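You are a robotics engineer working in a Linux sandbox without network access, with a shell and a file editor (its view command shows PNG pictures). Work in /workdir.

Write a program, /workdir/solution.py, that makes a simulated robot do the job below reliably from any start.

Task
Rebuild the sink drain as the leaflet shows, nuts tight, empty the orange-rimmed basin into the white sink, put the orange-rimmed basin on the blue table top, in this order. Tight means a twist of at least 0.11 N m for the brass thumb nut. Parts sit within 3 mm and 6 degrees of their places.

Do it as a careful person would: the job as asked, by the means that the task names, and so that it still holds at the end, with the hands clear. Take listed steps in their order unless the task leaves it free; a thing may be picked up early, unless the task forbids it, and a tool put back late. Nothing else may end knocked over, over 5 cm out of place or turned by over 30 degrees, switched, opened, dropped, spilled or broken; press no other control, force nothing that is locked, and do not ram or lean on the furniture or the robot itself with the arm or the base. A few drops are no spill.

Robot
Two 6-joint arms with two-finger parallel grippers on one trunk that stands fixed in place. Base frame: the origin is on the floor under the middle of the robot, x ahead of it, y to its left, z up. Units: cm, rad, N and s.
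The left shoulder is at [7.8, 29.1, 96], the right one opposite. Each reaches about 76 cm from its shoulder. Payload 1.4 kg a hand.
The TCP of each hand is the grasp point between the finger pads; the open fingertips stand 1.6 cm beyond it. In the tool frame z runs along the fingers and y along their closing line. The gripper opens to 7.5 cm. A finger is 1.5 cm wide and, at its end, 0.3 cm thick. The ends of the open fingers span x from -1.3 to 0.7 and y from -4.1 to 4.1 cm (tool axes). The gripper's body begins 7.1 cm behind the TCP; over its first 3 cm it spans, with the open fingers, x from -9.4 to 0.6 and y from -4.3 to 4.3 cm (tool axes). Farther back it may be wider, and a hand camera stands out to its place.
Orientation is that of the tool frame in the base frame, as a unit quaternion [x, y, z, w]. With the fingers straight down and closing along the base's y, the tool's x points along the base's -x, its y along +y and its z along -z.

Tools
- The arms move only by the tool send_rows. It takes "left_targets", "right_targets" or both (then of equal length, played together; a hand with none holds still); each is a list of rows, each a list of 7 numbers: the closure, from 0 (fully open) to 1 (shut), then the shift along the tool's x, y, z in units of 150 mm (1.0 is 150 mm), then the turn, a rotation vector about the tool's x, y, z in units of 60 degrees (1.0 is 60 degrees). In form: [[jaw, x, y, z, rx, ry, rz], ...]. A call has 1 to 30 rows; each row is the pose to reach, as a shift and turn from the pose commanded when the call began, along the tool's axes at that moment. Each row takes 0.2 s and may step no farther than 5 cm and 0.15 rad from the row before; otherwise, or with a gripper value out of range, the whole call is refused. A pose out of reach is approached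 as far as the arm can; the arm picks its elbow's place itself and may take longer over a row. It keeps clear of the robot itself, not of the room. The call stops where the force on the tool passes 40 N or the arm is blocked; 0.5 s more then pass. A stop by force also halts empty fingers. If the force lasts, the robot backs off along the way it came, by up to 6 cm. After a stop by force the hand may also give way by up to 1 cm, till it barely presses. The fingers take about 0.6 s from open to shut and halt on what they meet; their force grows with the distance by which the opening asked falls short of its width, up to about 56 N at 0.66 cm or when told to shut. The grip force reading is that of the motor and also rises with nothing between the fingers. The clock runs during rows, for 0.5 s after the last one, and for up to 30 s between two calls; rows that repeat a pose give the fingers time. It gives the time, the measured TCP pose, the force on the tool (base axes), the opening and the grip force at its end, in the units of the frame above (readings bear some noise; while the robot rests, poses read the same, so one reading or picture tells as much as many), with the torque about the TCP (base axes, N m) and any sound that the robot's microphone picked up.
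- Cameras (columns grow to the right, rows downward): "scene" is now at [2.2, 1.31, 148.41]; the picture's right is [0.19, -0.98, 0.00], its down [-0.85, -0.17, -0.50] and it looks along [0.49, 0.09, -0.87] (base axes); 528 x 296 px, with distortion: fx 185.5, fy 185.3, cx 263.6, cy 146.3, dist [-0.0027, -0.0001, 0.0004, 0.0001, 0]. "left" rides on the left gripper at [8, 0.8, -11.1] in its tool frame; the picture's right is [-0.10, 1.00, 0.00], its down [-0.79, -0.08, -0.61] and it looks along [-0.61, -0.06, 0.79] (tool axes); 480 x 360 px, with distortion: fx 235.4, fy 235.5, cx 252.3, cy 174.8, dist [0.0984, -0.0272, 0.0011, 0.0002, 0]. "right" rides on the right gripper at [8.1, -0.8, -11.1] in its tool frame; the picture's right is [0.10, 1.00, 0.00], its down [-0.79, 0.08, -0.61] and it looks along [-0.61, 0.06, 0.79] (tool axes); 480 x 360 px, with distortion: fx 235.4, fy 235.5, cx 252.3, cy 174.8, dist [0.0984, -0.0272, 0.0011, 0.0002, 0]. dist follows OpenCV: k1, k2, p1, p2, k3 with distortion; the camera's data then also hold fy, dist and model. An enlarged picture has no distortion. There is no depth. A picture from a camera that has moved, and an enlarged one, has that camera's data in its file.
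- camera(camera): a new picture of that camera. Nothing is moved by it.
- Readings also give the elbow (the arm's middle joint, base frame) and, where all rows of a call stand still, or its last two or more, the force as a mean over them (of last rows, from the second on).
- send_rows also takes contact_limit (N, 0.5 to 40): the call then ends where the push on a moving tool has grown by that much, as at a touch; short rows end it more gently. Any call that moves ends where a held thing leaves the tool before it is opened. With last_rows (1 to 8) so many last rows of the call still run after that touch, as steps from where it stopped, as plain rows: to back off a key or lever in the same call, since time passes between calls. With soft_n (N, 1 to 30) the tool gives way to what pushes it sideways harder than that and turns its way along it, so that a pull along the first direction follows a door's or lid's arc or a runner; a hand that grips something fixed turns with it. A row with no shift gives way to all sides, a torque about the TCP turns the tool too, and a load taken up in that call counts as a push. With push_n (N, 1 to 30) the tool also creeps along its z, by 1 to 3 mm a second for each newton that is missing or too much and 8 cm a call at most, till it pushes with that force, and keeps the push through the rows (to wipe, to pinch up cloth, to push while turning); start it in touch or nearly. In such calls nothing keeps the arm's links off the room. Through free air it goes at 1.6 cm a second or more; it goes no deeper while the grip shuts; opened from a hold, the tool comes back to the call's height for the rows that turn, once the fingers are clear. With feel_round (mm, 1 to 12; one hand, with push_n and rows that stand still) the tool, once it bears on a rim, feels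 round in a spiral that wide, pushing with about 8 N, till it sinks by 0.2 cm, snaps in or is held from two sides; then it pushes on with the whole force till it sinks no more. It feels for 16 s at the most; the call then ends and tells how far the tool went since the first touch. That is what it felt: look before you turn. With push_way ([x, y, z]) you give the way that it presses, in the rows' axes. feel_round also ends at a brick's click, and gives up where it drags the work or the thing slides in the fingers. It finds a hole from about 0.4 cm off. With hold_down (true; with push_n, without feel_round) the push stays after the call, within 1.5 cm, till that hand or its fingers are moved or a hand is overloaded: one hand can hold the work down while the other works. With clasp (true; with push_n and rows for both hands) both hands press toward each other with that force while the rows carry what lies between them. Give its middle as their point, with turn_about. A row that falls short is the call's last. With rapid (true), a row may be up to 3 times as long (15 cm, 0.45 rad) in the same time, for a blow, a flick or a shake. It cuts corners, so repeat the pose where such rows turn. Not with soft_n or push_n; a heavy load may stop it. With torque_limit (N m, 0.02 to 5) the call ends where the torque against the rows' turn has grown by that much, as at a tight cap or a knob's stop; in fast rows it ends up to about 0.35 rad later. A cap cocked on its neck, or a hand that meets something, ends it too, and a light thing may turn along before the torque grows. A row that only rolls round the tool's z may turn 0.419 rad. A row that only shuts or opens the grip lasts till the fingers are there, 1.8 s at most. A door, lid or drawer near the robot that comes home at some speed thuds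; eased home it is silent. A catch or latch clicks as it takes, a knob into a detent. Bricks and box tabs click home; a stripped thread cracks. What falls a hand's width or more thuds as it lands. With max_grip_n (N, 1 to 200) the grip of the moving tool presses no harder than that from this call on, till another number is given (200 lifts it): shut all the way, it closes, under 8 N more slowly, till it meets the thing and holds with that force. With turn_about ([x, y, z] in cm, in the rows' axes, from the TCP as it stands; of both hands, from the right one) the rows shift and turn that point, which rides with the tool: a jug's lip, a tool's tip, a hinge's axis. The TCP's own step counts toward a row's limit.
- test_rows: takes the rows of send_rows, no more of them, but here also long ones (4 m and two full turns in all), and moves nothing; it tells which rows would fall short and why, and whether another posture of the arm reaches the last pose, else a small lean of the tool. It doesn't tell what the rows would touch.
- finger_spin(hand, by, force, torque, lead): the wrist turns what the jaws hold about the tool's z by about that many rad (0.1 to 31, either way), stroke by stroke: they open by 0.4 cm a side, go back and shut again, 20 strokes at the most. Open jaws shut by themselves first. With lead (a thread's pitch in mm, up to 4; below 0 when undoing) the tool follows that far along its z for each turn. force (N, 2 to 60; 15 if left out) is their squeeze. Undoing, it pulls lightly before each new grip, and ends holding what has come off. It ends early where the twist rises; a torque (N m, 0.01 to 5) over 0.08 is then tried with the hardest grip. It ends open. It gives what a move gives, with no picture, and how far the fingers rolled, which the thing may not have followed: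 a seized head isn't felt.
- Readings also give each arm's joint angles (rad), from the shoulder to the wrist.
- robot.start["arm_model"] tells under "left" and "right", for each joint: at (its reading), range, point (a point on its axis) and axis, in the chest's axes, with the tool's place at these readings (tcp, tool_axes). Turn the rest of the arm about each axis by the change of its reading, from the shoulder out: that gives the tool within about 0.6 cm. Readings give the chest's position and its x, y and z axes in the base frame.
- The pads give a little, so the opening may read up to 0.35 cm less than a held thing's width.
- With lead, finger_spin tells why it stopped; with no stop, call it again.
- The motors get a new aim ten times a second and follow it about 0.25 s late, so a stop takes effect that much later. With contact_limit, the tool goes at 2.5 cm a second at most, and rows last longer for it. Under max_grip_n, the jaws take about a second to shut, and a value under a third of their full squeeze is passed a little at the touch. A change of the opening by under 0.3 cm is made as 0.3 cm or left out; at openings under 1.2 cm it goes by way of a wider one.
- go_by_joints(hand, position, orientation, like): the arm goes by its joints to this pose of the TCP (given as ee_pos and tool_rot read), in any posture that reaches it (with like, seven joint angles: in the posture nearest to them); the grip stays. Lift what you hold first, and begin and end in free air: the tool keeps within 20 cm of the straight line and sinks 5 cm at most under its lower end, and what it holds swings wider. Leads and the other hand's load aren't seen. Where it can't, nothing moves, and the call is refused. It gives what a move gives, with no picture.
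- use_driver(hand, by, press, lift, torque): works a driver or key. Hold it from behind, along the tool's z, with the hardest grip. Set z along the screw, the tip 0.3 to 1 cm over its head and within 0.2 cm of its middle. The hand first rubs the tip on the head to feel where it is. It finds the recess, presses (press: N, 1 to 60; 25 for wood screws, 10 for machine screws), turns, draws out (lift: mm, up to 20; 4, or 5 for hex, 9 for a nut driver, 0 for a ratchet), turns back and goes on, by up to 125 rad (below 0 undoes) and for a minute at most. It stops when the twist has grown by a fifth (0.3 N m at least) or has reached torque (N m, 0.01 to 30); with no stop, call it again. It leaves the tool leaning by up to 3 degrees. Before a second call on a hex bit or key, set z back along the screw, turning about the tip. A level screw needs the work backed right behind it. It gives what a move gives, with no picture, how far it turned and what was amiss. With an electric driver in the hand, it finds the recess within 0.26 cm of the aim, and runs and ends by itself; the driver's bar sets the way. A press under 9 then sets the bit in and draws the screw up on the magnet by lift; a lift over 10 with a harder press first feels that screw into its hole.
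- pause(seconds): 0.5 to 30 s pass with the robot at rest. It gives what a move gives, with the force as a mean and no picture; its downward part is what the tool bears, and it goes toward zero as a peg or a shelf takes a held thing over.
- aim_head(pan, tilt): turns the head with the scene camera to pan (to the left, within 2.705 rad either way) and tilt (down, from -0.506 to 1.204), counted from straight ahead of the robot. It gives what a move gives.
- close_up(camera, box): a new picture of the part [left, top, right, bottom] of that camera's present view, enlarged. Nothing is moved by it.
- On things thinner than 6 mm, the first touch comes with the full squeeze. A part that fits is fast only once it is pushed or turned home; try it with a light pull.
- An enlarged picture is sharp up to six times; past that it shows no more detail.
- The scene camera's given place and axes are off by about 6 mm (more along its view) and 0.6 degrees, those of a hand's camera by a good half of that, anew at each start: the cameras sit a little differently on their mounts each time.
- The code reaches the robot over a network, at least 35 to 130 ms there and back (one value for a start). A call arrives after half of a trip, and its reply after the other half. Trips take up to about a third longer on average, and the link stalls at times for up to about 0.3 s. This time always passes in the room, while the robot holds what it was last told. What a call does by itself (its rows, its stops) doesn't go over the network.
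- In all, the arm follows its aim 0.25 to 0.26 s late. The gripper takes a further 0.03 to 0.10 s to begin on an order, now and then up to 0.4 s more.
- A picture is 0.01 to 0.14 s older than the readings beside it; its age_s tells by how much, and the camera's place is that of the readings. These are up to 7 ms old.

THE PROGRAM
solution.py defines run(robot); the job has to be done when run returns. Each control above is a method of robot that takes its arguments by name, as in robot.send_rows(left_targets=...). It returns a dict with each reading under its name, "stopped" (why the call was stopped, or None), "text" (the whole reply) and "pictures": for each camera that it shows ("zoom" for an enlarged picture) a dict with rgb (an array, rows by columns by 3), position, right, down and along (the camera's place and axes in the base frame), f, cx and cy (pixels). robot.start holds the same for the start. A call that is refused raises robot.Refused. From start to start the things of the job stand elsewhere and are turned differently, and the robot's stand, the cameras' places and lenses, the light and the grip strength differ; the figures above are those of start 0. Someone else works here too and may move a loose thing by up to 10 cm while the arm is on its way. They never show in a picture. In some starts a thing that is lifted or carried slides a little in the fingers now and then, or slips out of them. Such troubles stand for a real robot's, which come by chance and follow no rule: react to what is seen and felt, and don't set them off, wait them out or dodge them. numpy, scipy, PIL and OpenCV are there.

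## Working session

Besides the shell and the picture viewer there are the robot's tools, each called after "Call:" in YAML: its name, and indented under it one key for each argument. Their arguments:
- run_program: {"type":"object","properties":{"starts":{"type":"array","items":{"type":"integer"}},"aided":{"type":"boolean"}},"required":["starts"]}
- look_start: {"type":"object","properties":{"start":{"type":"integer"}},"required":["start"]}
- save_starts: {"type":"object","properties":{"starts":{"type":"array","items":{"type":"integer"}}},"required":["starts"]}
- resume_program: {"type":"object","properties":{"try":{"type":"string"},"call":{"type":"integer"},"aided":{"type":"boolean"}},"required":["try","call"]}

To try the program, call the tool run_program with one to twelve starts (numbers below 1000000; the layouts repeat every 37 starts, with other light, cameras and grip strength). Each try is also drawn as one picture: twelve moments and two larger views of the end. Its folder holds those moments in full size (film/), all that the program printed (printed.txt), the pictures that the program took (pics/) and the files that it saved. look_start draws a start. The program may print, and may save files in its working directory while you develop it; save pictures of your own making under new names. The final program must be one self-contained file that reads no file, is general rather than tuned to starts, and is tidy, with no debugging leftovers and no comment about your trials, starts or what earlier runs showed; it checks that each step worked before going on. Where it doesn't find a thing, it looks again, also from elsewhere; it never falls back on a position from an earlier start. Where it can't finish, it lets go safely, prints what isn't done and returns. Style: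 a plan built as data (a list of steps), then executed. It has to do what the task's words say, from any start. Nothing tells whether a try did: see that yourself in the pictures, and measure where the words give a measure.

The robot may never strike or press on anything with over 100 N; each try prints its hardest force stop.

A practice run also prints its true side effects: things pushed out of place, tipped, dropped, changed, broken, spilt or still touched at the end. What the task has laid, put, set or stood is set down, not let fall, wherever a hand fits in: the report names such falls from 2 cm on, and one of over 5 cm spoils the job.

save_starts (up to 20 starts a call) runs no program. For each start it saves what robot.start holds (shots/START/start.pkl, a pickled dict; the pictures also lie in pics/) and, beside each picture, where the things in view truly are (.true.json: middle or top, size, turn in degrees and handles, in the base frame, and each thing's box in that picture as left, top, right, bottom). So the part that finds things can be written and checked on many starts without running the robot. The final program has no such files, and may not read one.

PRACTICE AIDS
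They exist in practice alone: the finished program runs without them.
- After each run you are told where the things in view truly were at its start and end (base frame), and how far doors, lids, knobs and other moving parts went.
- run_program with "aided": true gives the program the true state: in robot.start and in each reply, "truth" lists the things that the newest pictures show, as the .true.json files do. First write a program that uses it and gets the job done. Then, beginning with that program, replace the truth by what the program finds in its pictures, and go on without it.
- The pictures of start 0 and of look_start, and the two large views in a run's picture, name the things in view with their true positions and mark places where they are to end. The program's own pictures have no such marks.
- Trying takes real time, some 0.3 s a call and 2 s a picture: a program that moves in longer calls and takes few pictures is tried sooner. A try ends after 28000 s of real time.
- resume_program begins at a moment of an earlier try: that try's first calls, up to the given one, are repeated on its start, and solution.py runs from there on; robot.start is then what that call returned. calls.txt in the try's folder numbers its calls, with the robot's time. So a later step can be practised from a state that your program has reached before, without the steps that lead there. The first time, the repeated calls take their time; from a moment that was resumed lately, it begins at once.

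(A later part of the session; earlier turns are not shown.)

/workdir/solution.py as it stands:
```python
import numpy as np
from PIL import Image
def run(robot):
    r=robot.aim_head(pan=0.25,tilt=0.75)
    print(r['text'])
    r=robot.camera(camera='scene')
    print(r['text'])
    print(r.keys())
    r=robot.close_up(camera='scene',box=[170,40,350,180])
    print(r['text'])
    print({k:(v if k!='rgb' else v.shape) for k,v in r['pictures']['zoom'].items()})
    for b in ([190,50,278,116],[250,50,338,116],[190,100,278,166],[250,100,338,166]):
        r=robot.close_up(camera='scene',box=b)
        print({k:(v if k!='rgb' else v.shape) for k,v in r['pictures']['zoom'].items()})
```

```bash
cd /workdir; ls -R runs/003_start1; cat runs/003_start1/calls.txt; python3 - <<'E'
import cv2,numpy as np,glob
fs=sorted(glob.glob('/workdir/runs/003_start1/pics/*zoom*.png'))
print(fs)
ims=[cv2.imread(f) for f in fs]
m=np.vstack([np.hstack(ims[1:3]),np.hstack(ims[3:5]),np.hstack([ims[0],ims[0]])])
cv2.imwrite('/workdir/m.png',cv2.resize(m,None,fx=1.6,fy=1.6,interpolation=cv2.INTER_CUBIC))
E
```

```text
runs/003_start1:
calls.txt
film
film.png
pics
printed.txt
solution.py

runs/003_start1/film:
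00_0s.png
01_0s.png
02_0s.png
03_1s.png
04_1s.png
05_1s.png
06_1s.png
07_1s.png
08_1s.png
09_2s.png
10_2s.png
11_2s.png

runs/003_start1/pics:
000_left.json
000_left.png
000_right.json
000_right.png
000_scene.json
000_scene.png
002_scene.json
002_scene.png
003_zoom.json
003_zoom.png
004_zoom.json
004_zoom.png
005_zoom.json
005_zoom.png
006_zoom.json
006_zoom.png
007_zoom.json
007_zoom.png
1 1.2 s aim_head
2 1.3 s camera
3 1.4 s close_up
4 1.4 s close_up
5 1.5 s close_up
6 1.5 s close_up
7 1.6 s close_up
['/workdir/runs/003_start1/pics/003_zoom.png', '/workdir/runs/003_start1/pics/004_zoom.png', '/workdir/runs/003_start1/pics/005_zoom.png', '/workdir/runs/003_start1/pics/006_zoom.png', '/workdir/runs/003_start1/pics/007_zoom.png']
```

View /workdir/m.png

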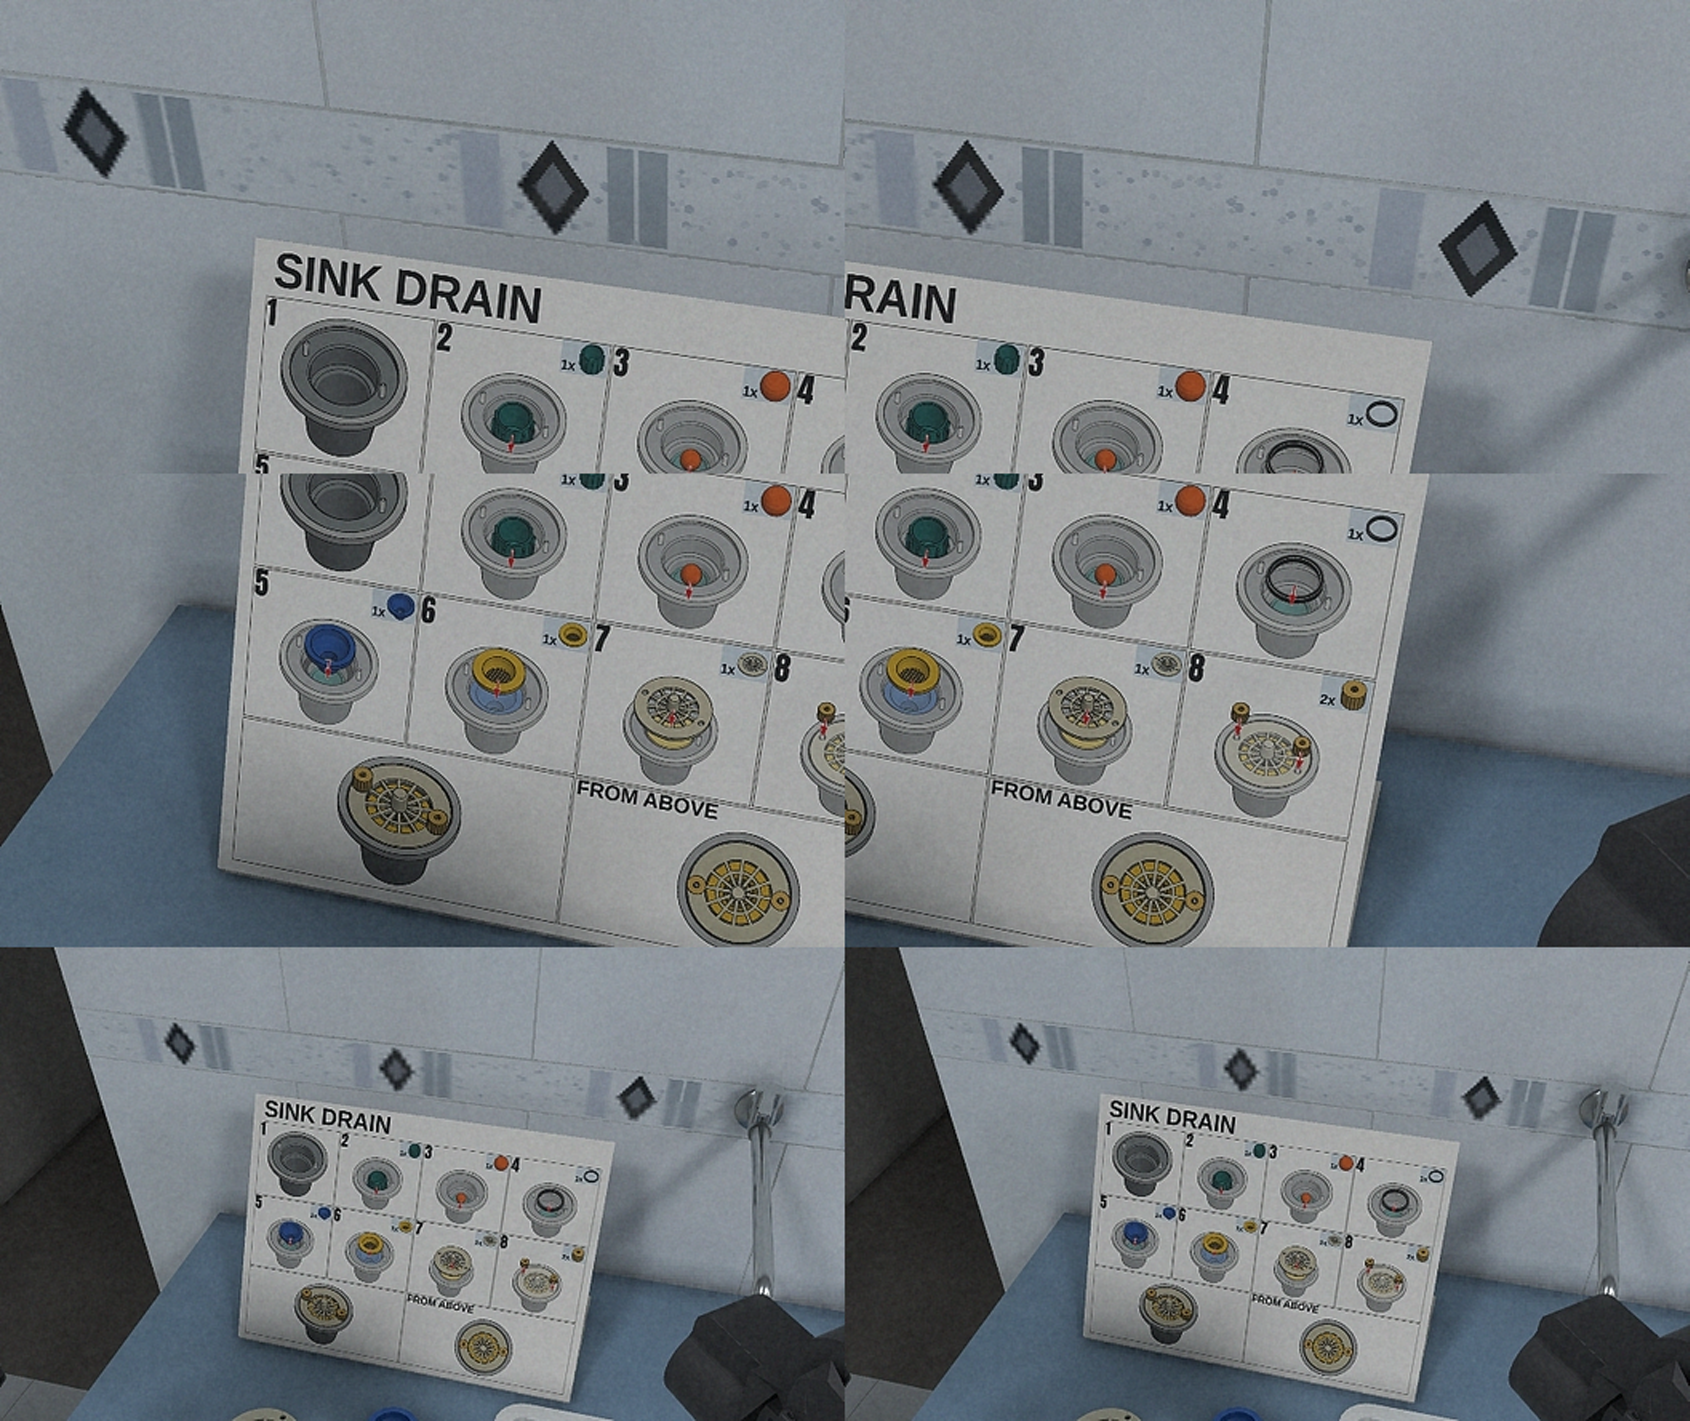

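View /workdir/runs/003_start1/film.png

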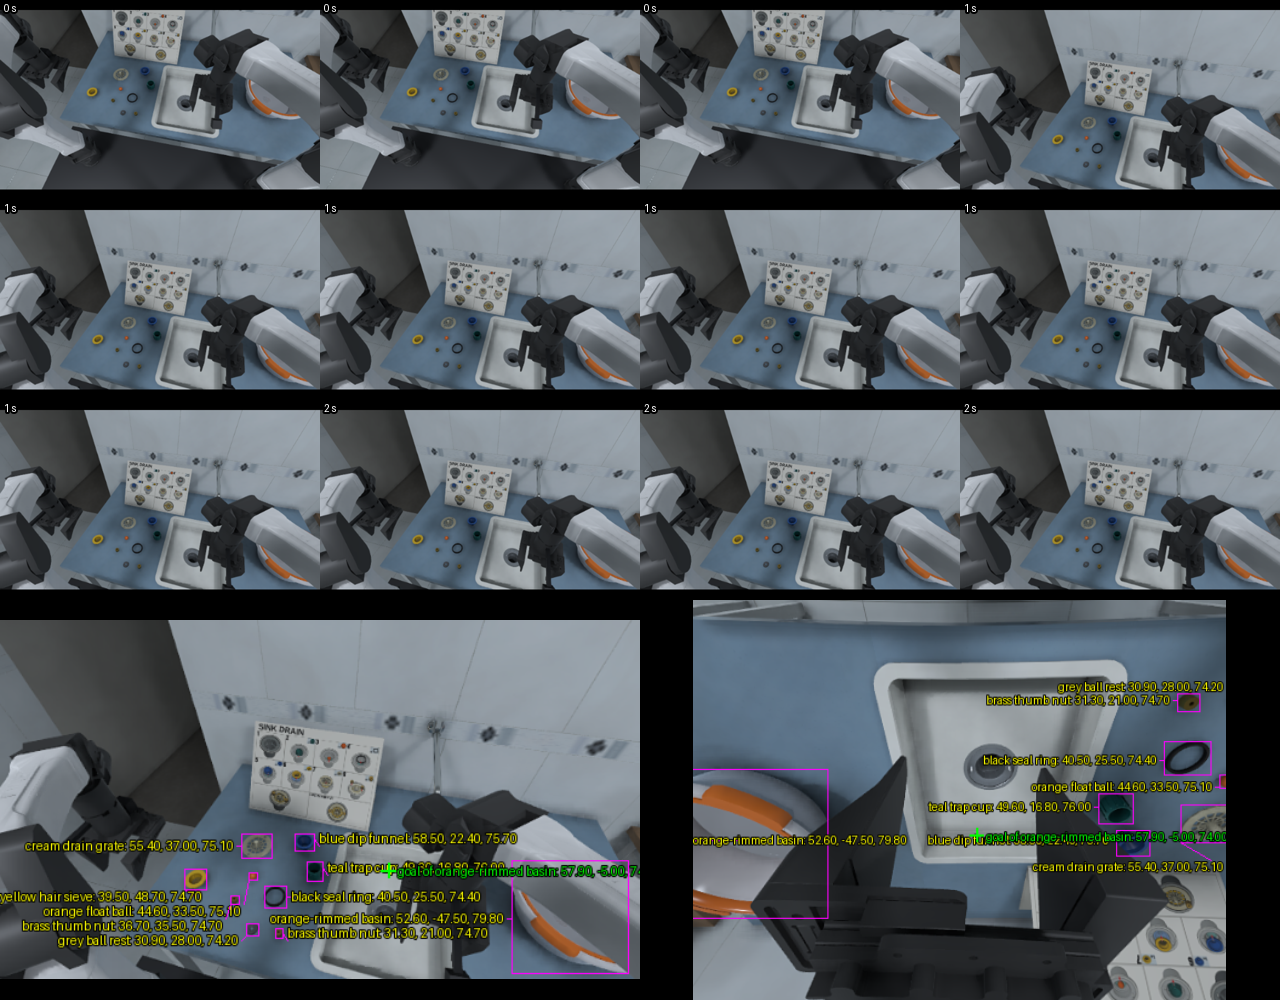

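```bash
mkdir -p /workdir/dev; cd /workdir/dev
cat > lib0.py <<'E'
import numpy as np, pickle, cv2
from scipy.spatial.transform import Rotation as Rot
np.set_printoptions(precision=2, suppress=True, linewidth=200)
LOG=[]
def down(yaw=0.0):
    return Rot.from_euler('z',yaw).as_matrix()@np.diag([-1.,1.,-1.])
class Bot:
    def __init__(s,robot):
        s.r=robot; s.last=robot.start; s.cmd={}; s.jaw={}
        for h in ('left','right'):
            s.cmd[h]=s.pose(h); s.jaw[h]=1-s.last[h+'_finger_gap']/7.5
            s.jaw[h]=min(1,max(0,s.jaw[h]))
        LOG.append(('start',{},robot.start,None))
    def call(s,name,tag=None,**k):
        r=getattr(s.r,name)(**k)
        if 'left_ee_pos' in r: s.last=r
        LOG.append((name,k,r,dict(tag=tag,cmd=dict(s.cmd),last={a:b for a,b in s.last.items() if a not in('pictures','text','truth')})))
        return r
    def pose(s,h):
        return np.array(s.last[h+'_ee_pos'],float),Rot.from_quat(s.last[h+'_tool_rot']).as_matrix()
    def move(s,h,p=None,R=None,jaw=None,step=3.0,rstep=0.12,hold=0,quiet=False,**k):
        p0,R0=s.cmd[h]
        p=p0 if p is None else np.array(p,float); R=R0 if R is None else R
        if jaw is not None: s.jaw[h]=jaw
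        d=R0.T@(p-p0); w=Rot.from_matrix(R0.T@R).as_rotvec()
        n=max(1,int(np.ceil(max(np.linalg.norm(d)/step,np.linalg.norm(w)/rstep))))
        if n+hold>30:
            s.move(h,p0+(p-p0)/2,R0@Rot.from_rotvec(w/2).as_matrix(),step=step,rstep=rstep,quiet=True,**k)
            return s.move(h,p,R,step=step,rstep=rstep,hold=hold,quiet=quiet,**k)
        rows=[[float(s.jaw[h])]+list(map(float,d*t/15))+list(map(float,w*t/(np.pi/3))) for t in [(i+1)/n for i in range(n)]+[1]*hold]
        s.cmd[h]=(p,R)
        r=s.call('send_rows',**{h+'_targets':rows},**k)
        pm,Rm=s.pose(h)
        if not quiet: print(f"{r['clock']:.1f} {h} cmd",p,'err',pm-p,'rot',np.degrees(Rot.from_matrix(Rm@R.T).as_rotvec()),'F',r[h+'_force'],'gap',r[h+'_finger_gap'],r[h+'_grasp_force'],r['stopped'] or '')
        return r
    def save(s):
        pickle.dump(LOG,open('log.pkl','wb'))
def truth(r):
    T={}
    for t in r['truth']:
        n=t['name'].split()[-1]
        if n=='nut' and n in T: n='nut2'
        T[n]=t
    return T
def project(pic,P):
    d=np.array(P,float)-pic['position']
    x,y,z=d@pic['right'],d@pic['down'],d@pic['along']
    return pic['cx']+pic['f']*x/z, pic['cy']+pic['f']*y/z
E
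cat > mk.sh <<'E'
#!/bin/bash
cd /workdir/dev; cat "$@" > /workdir/solution.py; python3 -m py_compile /workdir/solution.py
E
chmod +x mk.sh
cat > t1.py <<'E'
def run(robot):
    b=Bot(robot)
    try:
        print(robot.start['truth'][:2] if isinstance(robot.start['truth'],list) else robot.start['truth'].keys())
        T=truth(robot.start)
        top=np.array(T['top']['top'])
        b.move('right',[25,-35,105])
        r=b.call('camera',camera='scene')
        D=np.array([top[0]-15,top[1],70])
        u,v=project(r['pictures']['scene'],D)
        b.call('close_up',camera='scene',box=[u-100,v-60,u+100,v+60])
        b.call('close_up',camera='scene',box=[u-44,v-25,u+44,v+25])
        b.move('left',[35,35,95])
        for n in ('cup','funnel','grate','sieve','ring','nut','ball','rest'):
            c=np.array(T[n]['centre'])
            r=b.move('left',[c[0]-4,c[1],83])
            print(list(r['pictures']))
            u,v=project(r['pictures']['left'],c)
            b.call('close_up',tag=n,camera='left',box=[u-80,v-60,u+80,v+60])
        b.move('left',[35,25,90])
        for z in (90,82,76):
            r=b.move('left',[D[0],D[1],z])
            b.call('close_up',tag='drain',camera='left',box=[130,30,370,210])
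        print(r['text'])
    finally:
        b.save()
E
./mk.sh lib0.py t1.py
```

```text
(no output)
```

Call:
run_program:
  starts: [1]
  aided: true

```text
start 1: the program crashed; ended at 6 s after 6 calls; force stops 0; side effects: none; picture: runs/004_start1/film.png
truly, at the start (base frame, cm): teal trap cup middle [49.6, 16.8, 76.0], turned -38.0 degrees; orange float ball middle [44.6, 33.5, 75.1], turned -16.0 degrees; black seal ring middle [40.5, 25.5, 74.4], turned 169.0 degrees; blue dip funnel middle [58.5, 22.4, 75.7], turned -53.0 degrees; yellow hair sieve middle [39.5, 48.7, 74.7], turned 149.0 degrees; cream drain grate middle [55.4, 37.0, 75.1], turned -18.0 degrees; brass thumb nut middle [36.7, 35.5, 74.7], turned -50.0 degrees; brass thumb nut middle [31.3, 21.0, 74.7], turned -17.0 degrees; orange-rimmed basin middle [52.6, -47.5, 79.8], turned -40.0 degrees; blue table top top [57.9, -5.0, 74.0], turned -90.0 degrees; grey ball rest middle [30.9, 28.0, 74.2], turned -90.0 degrees
truly, at the end (base frame, cm): teal trap cup middle [49.6, 16.8, 76.0], turned -38.0 degrees; orange float ball middle [44.6, 33.5, 75.1], turned -16.0 degrees; black seal ring middle [40.5, 25.5, 74.4], turned 169.0 degrees; blue dip funnel middle [58.5, 22.4, 75.7], turned -53.0 degrees; yellow hair sieve middle [39.5, 48.7, 74.7], turned 149.0 degrees; cream drain grate middle [55.4, 37.0, 75.1], turned -18.0 degrees; brass thumb nut middle [36.7, 35.5, 74.7], turned -50.0 degrees; brass thumb nut middle [31.3, 21.0, 74.7], turned -17.0 degrees; orange-rimmed basin middle [52.6, -47.5, 79.8], turned -40.0 degrees; blue table top top [57.9, -5.0, 74.0], turned -90.0 degrees; grey ball rest middle [30.9, 28.0, 74.2], turned -90.0 degrees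; drain leaflet middle [79.3, 25.0, 87.3], turned -91.0 degrees
[{'name': 'teal trap cup', 'centre': [49.6, 16.8, 76.0], 'size': [4.4, 4.4, 4.0], 'yaw': -38.0, 'tilt': 0, 'foot_top_z': [74.0, 78.0]}, {'name': 'orange float ball', 'centre': [44.6, 33.5, 75.1], 'size': [2.2, 2.2, 2.2], 'yaw': -16.0, 'tilt': 0, 'foot_top_z': [74.0, 76.2]}]
1.8 right cmd [ 25. -35. 105.] err [ 0.35 10.52 -1.7 ] rot [-0.34 -0.46 -0.11] F [1.7, -0.5, 0.3] gap 7.49 0.2 
3.7 left cmd [35. 35. 95.] err [-0.25 -0.08 -0.06] rot [-0.57  0.11 -0.11] F [-0.4, 0.8, 2.0] gap 7.49 0.1 
6.1 left cmd [45.6 16.8 83. ] err [-0.39  0.24  0.16] rot [-0.46  0.57  0.12] F [-3.9, 1.1, 0.1] gap 7.49 0.0 
[]
Traceback (most recent call last):
  File "solution.py", line 66, in run
    u,v=project(r['pictures']['left'],c)
                ~~~~~~~~~~~~~^^^^^^^^
KeyError: 'left'
```

```bash
cd /workdir; ls runs/004_start1; python3 - <<'E'
import pickle
L=pickle.load(open('/workdir/runs/004_start1/log.pkl','rb'))
print(L[1][2]['text']); print({k:v for k,v in L[1][2].items() if k not in('text','truth')})
print(L[-1][2]['text']); print([t for t in L[-1][2]['truth']][-2:])
E
```

```text
calls.txt
film
film.png
log.pkl
pics
printed.txt
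solution.py
clock: 1.8
left_ee_pos: [25.58, 47.21, 101.08]
left_tool_rot: [-0.003, 1.0, 0.007, 0.0]
left_force: [-1.1, 0.4, 0.2]
left_wrist_torque: [-0.01, 0.04, 0.02]
left_finger_gap: 7.49
left_grasp_force: 0.1
left_joint angles: [-0.618, 0.086, 0.0, 1.614, 1.433, 1.581, -0.611]
left_elbow: [9.51, 32.51, 122.29]
right_ee_pos: [25.35, -24.48, 103.3]
right_tool_rot: [-0.001, 1.0, -0.004, 0.003]
right_force: [1.7, -0.5, 0.3]
right_wrist_torque: [-0.05, -0.01, -0.02]
right_finger_gap: 7.49
right_grasp_force: 0.2
right_joint angles: [0.236, -0.093, 0.0, 1.7, 1.529, 1.58, 0.234]
right_elbow: [5.59, -30.1, 122.3]
right hand out of reach, approached as far as the arm can: row 6 (row 6: joint 4 at its end (1 is at the shoulder); short by 2.1 cm and 0.0 rad)
right joints allow a turn about the tool's z of: [0.698, -1.222]
chest position: [0.01, 0.0, 96.0]
chest axes: [[1.0, 0.0, 0.0], [0.0, 1.0, 0.0], [0.0, 0.0, 1.0]]
head pan, tilt: [0.183, 1.051]
{'stopped': None, 'clock': 1.8, 'left_ee_pos': [25.58, 47.21, 101.08], 'left_tool_rot': [-0.003, 1.0, 0.007, 0.0], 'left_force': [-1.1, 0.4, 0.2], 'left_wrist_torque': [-0.01, 0.04, 0.02], 'left_finger_gap': 7.49, 'left_grasp_force': 0.1, 'left_joint angles': [-0.618, 0.086, 0.0, 1.614, 1.433, 1.581, -0.611], 'left_elbow': [9.51, 32.51, 122.29], 'right_ee_pos': [25.35, -24.48, 103.3], 'right_tool_rot': [-0.001, 1.0, -0.004, 0.003], 'right_force': [1.7, -0.5, 0.3], 'right_wrist_torque': [-0.05, -0.01, -0.02], 'right_finger_gap': 7.49, 'right_grasp_force': 0.2, 'right_joint angles': [0.236, -0.093, 0.0, 1.7, 1.529, 1.58, 0.234], 'right_elbow': [5.59, -30.1, 122.3], 'right hand out of reach, approached as far as the arm can': 'row 6 (row 6: joint 4 at its end (1 is at the shoulder); short by 2.1 cm and 0.0 rad)', "right joints allow a turn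 about the tool's z of": [0.698, -1.222], 'chest position': [0.01, 0.0, 96.0], 'chest axes': [[1.0, 0.0, 0.0], [0.0, 1.0, 0.0], [0.0, 0.0, 1.0]], 'head pan, tilt': [0.183, 1.051], 'pictures': {}}
clock: 6.1
left_ee_pos: [45.21, 17.04, 83.16]
left_tool_rot: [-0.004, 1.0, 0.003, -0.005]
left_force: [-3.9, 1.1, 0.1]
left_wrist_torque: [0.0, 0.04, -0.03]
left_finger_gap: 7.49
left_grasp_force: 0.0
left_joint angles: [0.29, 0.827, 0.0, 1.253, 1.072, 1.574, 0.295]
left_elbow: [26.51, 23.89, 113.91]
right_ee_pos: [25.31, -24.49, 103.31]
right_tool_rot: [-0.001, 1.0, -0.004, 0.002]
right_force: [1.4, 1.0, 0.5]
right_wrist_torque: [-0.03, -0.01, -0.03]
right_finger_gap: 7.49
right_grasp_force: 0.0
right_joint angles: [0.236, -0.093, 0.0, 1.7, 1.531, 1.58, 0.234]
right_elbow: [5.59, -30.1, 122.3]
left joints allow a turn about the tool's z of: [2.443, -1.745]
chest position: [0.01, 0.0, 96.0]
chest axes: [[1.0, 0.0, 0.0], [0.0, 1.0, 0.0], [0.0, 0.0, 1.0]]
head pan, tilt: [0.183, 1.051]
[{'name': 'grey ball rest', 'centre': [30.9, 28.0, 74.2], 'size': [2.8, 2.8, 0.5], 'yaw': -90.0, 'tilt': 0, 'foot_top_z': [74.0, 74.5]}, {'name': 'drain leaflet', 'centre': [79.3, 25.0, 87.3], 'size': [42.0, 19.3, 26.5], 'yaw': -91.0, 'tilt': 0, 'foot_top_z': [74.0, 100.5]}]
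```

```bash
cd /workdir/dev; cat > t1.py <<'E'
def run(robot):
    b=Bot(robot)
    try:
        T=truth(robot.start)
        top=np.array(T['top']['top'])
        b.move('right',[25,-35,96])
        r=b.call('camera',camera='scene')
        D=np.array([top[0]-15,top[1],70])
        u,v=project(r['pictures']['scene'],D)
        b.call('close_up',camera='scene',box=[u-100,v-60,u+100,v+60])
        b.call('close_up',camera='scene',box=[u-44,v-25,u+44,v+25])
        b.move('left',[35,35,95])
        for n in ('cup','funnel','grate','sieve','ring','nut','ball','rest'):
            c=np.array(T[n]['centre'])
            r=b.move('left',[c[0]+2,c[1],82])
            r=b.call('camera',tag=n,camera='left')
            u,v=project(r['pictures']['left'],c)
            b.call('close_up',tag=n,camera='left',box=[u-80,v-60,u+80,v+60])
        b.move('left',[35,25,90])
        for z in (90,82,76):
            r=b.move('left',[D[0],D[1],z])
            r=b.call('camera',tag='drain',camera='left')
            b.call('close_up',tag='drain',camera='left',box=[130,10,370,190])
    finally:
        b.save()
E
./mk.sh lib0.py t1.py
cat > /workdir/dev/mont.py <<'E'
import sys,cv2,numpy as np
def mont(ims,cols,out='/workdir/m.png',scale=1.0,gain=True):
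    ims=[cv2.imread(i) if isinstance(i,str) else i for i in ims]
    h=max(i.shape[0] for i in ims); w=max(i.shape[1] for i in ims)
    rows=(len(ims)+cols-1)//cols
    M=np.zeros((rows*h,cols*w,3),np.uint8)
    for k,i in enumerate(ims):
        if i.ndim==2: i=cv2.cvtColor(i,cv2.COLOR_GRAY2BGR)
        if gain:
            g=min(2.5,230/max(1,np.percentile(i,99.5))); i=np.clip(i*g,0,255).astype(np.uint8) if g>1 else i
        M[(k//cols)*h:(k//cols)*h+i.shape[0],(k%cols)*w:(k%cols)*w+i.shape[1]]=i
    if scale!=1: M=cv2.resize(M,None,fx=scale,fy=scale,interpolation=cv2.INTER_AREA if scale<1 else cv2.INTER_CUBIC)
    cv2.imwrite(out,M)
if __name__=='__main__':
    mont(sys.argv[3:],int(sys.argv[1]),scale=float(sys.argv[2]))
E
```

```text
(no output)
```

Call:
run_program:
  starts: [1]
  aided: true

```text
start 1: the program ran to its end; ended at 25 s after 39 calls; force stops 0; side effects: none; picture: runs/005_start1/film.png
truly, at the start (base frame, cm): teal trap cup middle [49.6, 16.8, 76.0], turned -38.0 degrees; orange float ball middle [44.6, 33.5, 75.1], turned -16.0 degrees; black seal ring middle [40.5, 25.5, 74.4], turned 169.0 degrees; blue dip funnel middle [58.5, 22.4, 75.7], turned -53.0 degrees; yellow hair sieve middle [39.5, 48.7, 74.7], turned 149.0 degrees; cream drain grate middle [55.4, 37.0, 75.1], turned -18.0 degrees; brass thumb nut middle [36.7, 35.5, 74.7], turned -50.0 degrees; brass thumb nut middle [31.3, 21.0, 74.7], turned -17.0 degrees; orange-rimmed basin middle [52.6, -47.5, 79.8], turned -40.0 degrees; blue table top top [57.9, -5.0, 74.0], turned -90.0 degrees; grey ball rest middle [30.9, 28.0, 74.2], turned -90.0 degrees
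truly, at the end (base frame, cm): orange float ball middle [44.6, 33.5, 75.1], turned -16.0 degrees; blue dip funnel middle [58.5, 22.4, 75.7], turned -53.0 degrees; yellow hair sieve middle [39.5, 48.7, 74.7], turned 149.0 degrees; cream drain grate middle [55.4, 37.0, 75.1], turned -18.0 degrees; brass thumb nut middle [36.7, 35.5, 74.7], turned -50.0 degrees; orange-rimmed basin middle [52.6, -47.5, 79.8], turned -40.0 degrees; blue table top top [57.9, -5.0, 74.0], turned -90.0 degrees
2.4 right cmd [ 25. -35.  96.] err [-0.31 -0.25  0.32] rot [-0.57 -0.12 -0.11] F [1.6, -0.6, 1.5] gap 7.49 0.2 
4.3 left cmd [35. 35. 95.] err [-0.24 -0.11 -0.02] rot [-0.57  0.11 -0.11] F [-0.1, 1.0, 1.9] gap 7.49 0.1 
6.9 left cmd [51.6 16.8 82. ] err [-0.53  0.05 -0.31] rot [-0.35  1.26 -0.11] F [-3.6, 1.2, -0.1] gap 7.49 0.0 
7.8 left cmd [60.5 22.4 82. ] err [-8.32 -4.74 -0.54] rot [-0.12  1.6   0.01] F [-0.7, -0.3, 0.7] gap 7.49 0.0 
9.5 left cmd [57.4 37.  82. ] err [-7.22 -4.69  0.16] rot [-0.22 -1.61  0.1 ] F [-4.8, 0.7, 0.3] gap 7.49 0.1 
11.6 left cmd [41.5 48.7 82. ] err [-7.57 -4.61 -0.15] rot [0.23 0.11 0.12] F [0.6, -0.6, 1.2] gap 7.49 0.0 
13.9 left cmd [42.5 25.5 82. ] err [-7.37 -4.64 -0.07] rot [-0.57 -0.23 -0.12] F [-1.0, 1.2, 2.1] gap 7.49 0.0 
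15.3 left cmd [38.7 35.5 82. ] err [-7.4  -4.84  0.13] rot [-0.34  0.11  0.12] F [0.8, 0.0, 0.1] gap 7.49 0.0 
16.6 left cmd [46.6 33.5 82. ] err [-7.61 -4.6  -0.18] rot [-0.34 -0.    0.  ] F [-3.6, 0.7, 0.9] gap 7.49 0.1 
18.3 left cmd [32.9 28.  82. ] err [-7.55 -4.55 -0.19] rot [-0.46 -0.   -0.11] F [0.9, 0.2, -1.0] gap 7.49 0.0 
19.6 left cmd [35. 25. 90.] err [-7.66 -4.76 -0.01] rot [-0.34  0.34 -0.11] F [-0.3, 0.0, 0.0] gap 7.49 0.1 
22.4 left cmd [42.9 -5.  90. ] err [-8.17 -2.05 -0.02] rot [-0.34 -0.23  0.11] F [0.7, 0.3, 0.5] gap 7.49 0.0 
23.7 left cmd [42.9 -5.  82. ] err [-8.47 -1.96 -0.01] rot [-0.11 -0.    0.11] F [-3.2, 3.0, 0.6] gap 7.49 0.0 
24.9 left cmd [42.9 -5.  76. ] err [-8.32 -2.22  0.32] rot [-0.46 -0.35  0.11] F [3.2, -3.4, -0.7] gap 7.49 0.1
```

```bash
cd /workdir; python3 - <<'E'
import pickle
L=pickle.load(open('/workdir/runs/005_start1/log.pkl','rb'))
for i,(n,k,r,x) in enumerate(L):
    if n=='send_rows':
        ls=[l for l in r['text'].split('\n') if not any(l.startswith(p) for p in('left_','right_','chest','head','clock'))]
        print(i,r['left_ee_pos'],r['left_joint angles'],ls)
E
python3 dev/mont.py 3 1 runs/005_start1/pics/00[2-4]*.png runs/005_start1/pics/00[78]*.png runs/005_start1/pics/039*.png; ls runs/005_start1/pics/*.png | xargs -n1 basename | tr '\n' ' '
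```

```text
1 [25.59, 47.21, 101.08] [-0.616, 0.086, 0.0, 1.614, 1.433, 1.581, -0.611] ["right joints allow a turn about the tool's z of: [2.443, -1.92]"]
5 [34.76, 34.89, 94.98] [-0.145, 0.246, 0.0, 1.667, 1.229, 1.574, -0.141] ["left joints allow a turn about the tool's z of: [1.92, -2.269]"]
6 [51.07, 16.85, 81.69] [0.26, 1.194, 0.0, 0.621, 1.351, 1.574, 0.265] ["left joints allow a turn about the tool's z of: [2.269, -1.745]"]
9 [52.18, 17.66, 81.46] [0.241, 1.375, 0.0, 0.267, 1.529, 1.576, 0.246] ['left hand out of reach, approached as far as the arm can: row 1 (row 1: joint 4 at its end (1 is at the shoulder); short by 0.9 cm and 0.0 rad)', "left joints allow a turn about the tool's z of: [2.269, 0.0]"]
12 [50.18, 32.31, 82.16] [-0.045, 0.937, 0.0, 1.086, 1.091, 1.581, -0.037] ["left joints allow a turn about the tool's z of: [2.094, -2.094]"]
15 [33.93, 44.09, 81.85] [-0.403, 0.469, 0.0, 1.913, 0.754, 1.588, -0.394] ["left joints allow a turn about the tool's z of: [1.571, -2.618]"]
18 [35.13, 20.86, 81.93] [0.267, 0.452, 0.0, 1.934, 0.752, 1.576, 0.271] ["left joints allow a turn about the tool's z of: [2.443, -1.745]"]
21 [31.3, 30.66, 82.13] [-0.017, 0.291, 0.0, 2.164, 0.689, 1.58, -0.01] ["left joints allow a turn about the tool's z of: [2.094, -2.094]"]
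24 [38.99, 28.9, 81.82] [0.033, 0.543, 0.0, 1.798, 0.801, 1.58, 0.037] ["left joints allow a turn about the tool's z of: [2.094, -2.094]"]
27 [25.35, 23.45, 81.81] [0.272, 0.131, 0.0, 2.384, 0.628, 1.576, 0.274] ["left joints allow a turn about the tool's z of: [2.443, -1.745]"]
30 [27.34, 20.24, 89.99] [0.363, 0.073, 0.0, 2.075, 1.002, 1.574, 0.368] ["left joints allow a turn about the tool's z of: [2.618, -1.745]"]
31 [34.73, -7.05, 89.98] [0.843, 1.065, 0.0, 0.536, 1.545, 1.58, 0.852] ['left hand out of reach, approached as far as the arm can: row 11 (row 11: joint 4 at its end (1 is at the shoulder); short by 2.5 cm and 0.0 rad)', "left joints allow a turn about the tool's z of: [0.0, -1.222]"]
34 [34.43, -6.96, 81.99] [0.846, 1.031, 0.0, 0.92, 1.199, 1.58, 0.855] ["left joints allow a turn about the tool's z of: [2.967, -1.222]"]
37 [34.58, -7.22, 76.32] [0.848, 1.105, 0.0, 1.007, 1.03, 1.58, 0.857] ["left joints allow a turn about the tool's z of: [2.967, -1.222]"]
000_left.png 000_right.png 000_scene.png 002_scene.png 003_zoom.png 004_zoom.png 007_left.png 008_zoom.png 011_left.png 012_zoom.png 014_left.png 015_zoom.png 017_left.png 018_zoom.png 021_left.png 022_zoom.png 024_left.png 025_zoom.png 027_left.png 028_zoom.png 030_left.png 031_zoom.png 035_left.png 036_zoom.png 038_left.png 039_zoom.png 042_left.png 043_zoom.png 
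```

View /workdir/m.png

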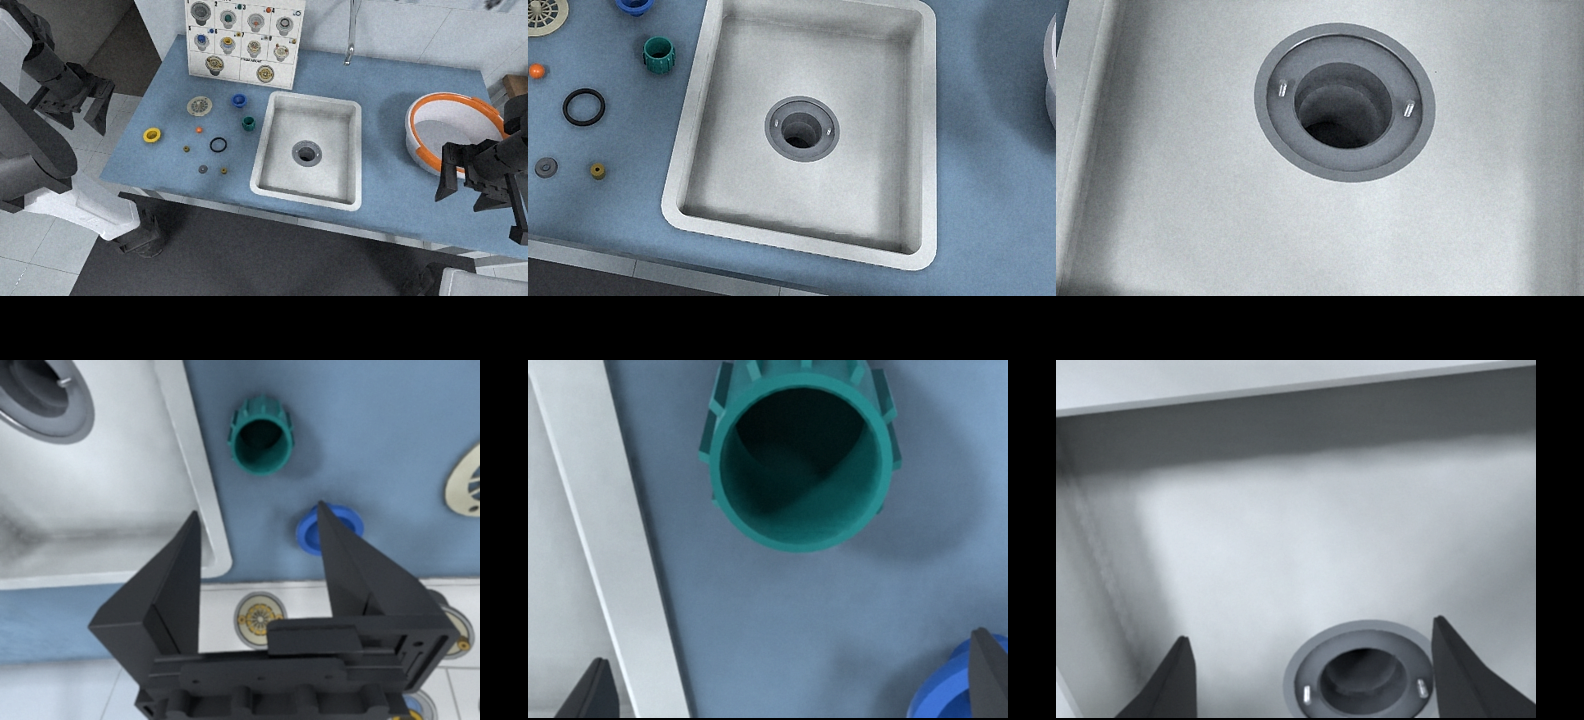

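```bash
cd /workdir; python3 - <<'E'
import pickle
L=pickle.load(open('/workdir/runs/005_start1/log.pkl','rb'))
for i in (7,8):
    print(L[i][0],L[i][2]['text'],[(t['name'],t.get('box')) for t in L[i][2]['truth']])
    print({k:v for k,v in list(L[i][2]['pictures'].values())[0].items() if k!='rgb'})
E
cat runs/005_start1/pics/008_zoom.json; echo; python3 dev/mont.py 4 0.8 runs/005_start1/pics/{011_left,014_left,017_left,021_left,024_left,027_left,042_left,043_zoom}.png
```

```text
camera taken [('teal trap cup', None), ('orange float ball', None), ('black seal ring', None), ('blue dip funnel', None), ('yellow hair sieve', None), ('cream drain grate', None), ('brass thumb nut', None), ('brass thumb nut', None), ('orange-rimmed basin', None), ('blue table top', None), ('grey ball rest', None), ('drain leaflet', None)]
{'position': array([43.26, 17.4 , 92.85]), 'right': array([0.0935, 0.9956, 0.009 ]), 'down': array([ 0.8032, -0.0807,  0.5902]), 'along': array([ 0.5883, -0.0479, -0.8072]), 'f': 235.4, 'cx': 252.3, 'cy': 174.8, 'fy': 235.5, 'dist': array([ 0.0984, -0.0272,  0.0011,  0.0002,  0.    ]), 'model': 'radial', 'age_s': 0.034}
close_up 3.03 times; it has an f, cx and cy of its own [('teal trap cup', None), ('orange float ball', None), ('black seal ring', None), ('blue dip funnel', None), ('yellow hair sieve', None), ('cream drain grate', None), ('brass thumb nut', None), ('brass thumb nut', None), ('orange-rimmed basin', None), ('blue table top', None), ('grey ball rest', None), ('drain leaflet', None)]
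{'position': array([43.25, 17.41, 92.74]), 'right': array([0.0937, 0.9956, 0.0099]), 'down': array([ 0.8055, -0.0817,  0.5869]), 'along': array([ 0.5851, -0.0469, -0.8096]), 'f': 714.0, 'cx': 246.1, 'cy': 372.2, 'age_s': 0.028}
{"position": [43.25, 17.41, 92.74], "right": [0.0937, 0.9956, 0.0099], "down": [0.8055, -0.0817, 0.5869], "along": [0.5851, -0.0469, -0.8096], "f": 714.0, "cx": 246.1, "cy": 372.2, "age_s": 0.028}
```

View /workdir/m.png

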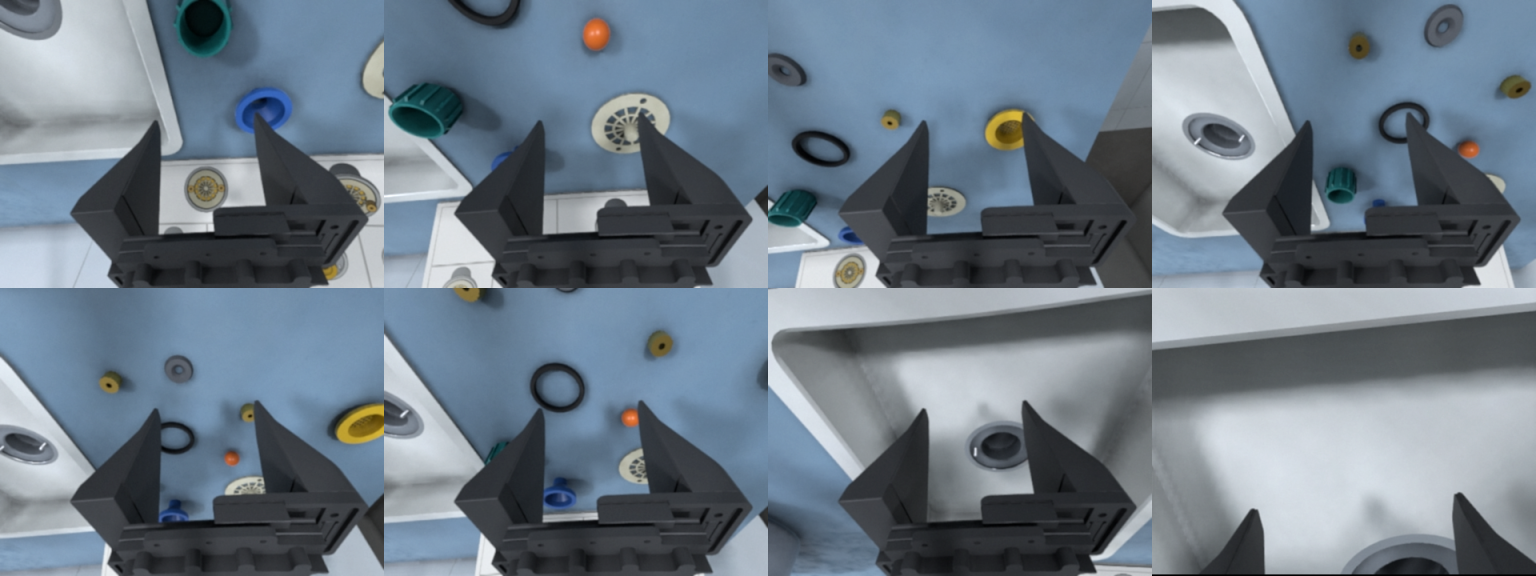

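```bash
cd /workdir; cat > /tmp/k.py <<'E'
import pickle,numpy as np
from scipy.spatial.transform import Rotation as Rot
np.set_printoptions(precision=3,suppress=True,linewidth=200)
def at(m,q):
    P=np.array(m['point'],float);A=np.array(m['axis'],float);t=np.array(m['tcp']);R=np.array(m['tool_axes']).T
    for i in range(7):
        if i==2: continue
        M=Rot.from_rotvec(A[i]/np.linalg.norm(A[i])*(q[i]-m['at'][i])).as_matrix()
        o=P[i].copy()
        P[i+1:]=(P[i+1:]-o)@M.T+o;A[i+1:]=A[i+1:]@M.T;t=M@(t-o)+o;R=M@R
    return P,A,t,R
for s in (0,1,9):
  st=pickle.load(open(f'shots/{s}/start.pkl','rb'))
  for h in('left','right'):
    m=st['arm_model'][h]
    P,A,t,R=at(m,[0,0,0,np.pi/2,np.pi/2,np.pi/2,0])
    if s==0: print(h,'\n',np.hstack([P,A]),'\n',R)
    print(t,P[4])
L=pickle.load(open('/workdir/runs/005_start1/log.pkl','rb'))
m=L[0][2]['arm_model']['left']
for n,k,r,x in L:
    if n=='send_rows':
        P,A,t,R=at(m,r['left_joint angles'])
        print(t+[0,0,96]-r['left_ee_pos'],np.degrees(Rot.from_matrix(R@Rot.from_quat(r['left_tool_rot']).as_matrix().T).as_rotvec()))
E
python3 /tmp/k.py
```

```text
left 
 [[ 6.    30.    -4.09   0.     0.    -1.   ]
 [ 7.995 29.998  0.    -0.     1.     0.   ]
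 [ 7.995 29.998  0.     0.     0.     0.   ]
 [ 7.999 29.992 26.403 -0.     1.    -0.   ]
 [32.496 29.997 32.4   -0.     1.    -0.   ]
 [36.454 30.001 25.     1.     0.    -0.   ]
 [32.505 29.999 21.47   0.     0.     1.   ]] 
 [[-1. -0. -0.]
 [-0.  1. -0.]
 [ 0. -0. -1.]]
[28.104 30.004  8.367] [32.496 29.997 32.4  ]
right 
 [[  6.    -30.     -4.09    0.      0.      1.   ]
 [  8.005 -29.997   0.     -0.      1.      0.   ]
 [  8.005 -29.997   0.      0.      0.      0.   ]
 [  7.996 -30.     26.396  -0.      1.     -0.   ]
 [ 32.497 -29.993  32.395  -0.      1.     -0.   ]
 [ 36.453 -29.998  25.001  -1.     -0.      0.   ]
 [ 32.498 -29.994  21.465  -0.     -0.     -1.   ]] 
 [[-1. -0. -0.]
 [-0.  1. -0.]
 [ 0. -0. -1.]]
[ 28.101 -29.996   8.371] [ 32.497 -29.993  32.395]
[28.104 29.999  8.373] [32.497 29.996 32.403]
[ 28.102 -29.999   8.369] [ 32.497 -29.999  32.406]
[28.095 30.001  8.367] [32.506 29.996 32.402]
[ 28.094 -30.002   8.368] [ 32.501 -29.997  32.397]
[ 0.028 -0.026 -0.015] [-0.039 -0.062 -0.063]
[-0.002 -0.014  0.032] [-0.048 -0.062 -0.008]
[0.012 0.019 0.   ] [0.085 0.045 0.047]
[-0.007 -0.024  0.019] [ 0.01  -0.038 -0.07 ]
[-0.036  0.008  0.028] [0.078 0.052 0.002]
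[ 0.026 -0.028  0.047] [ 0.004 -0.024  0.052]
[0.052 0.026 0.051] [ 0.006 -0.046 -0.007]
[-0.012 -0.034 -0.001] [ 0.069  0.034 -0.066]
[-0.004 -0.     0.003] [ 0.072  0.008 -0.122]
[0.017 0.003 0.008] [-0.033 -0.    -0.122]
[0.021 0.011 0.002] [-0.112  0.042  0.049]
[0.022 0.035 0.023] [0.082 0.002 0.049]
[0.055 0.022 0.024] [ 0.025 -0.078  0.047]
[-0.006  0.031  0.   ] [ 0.023 -0.037  0.049]
```

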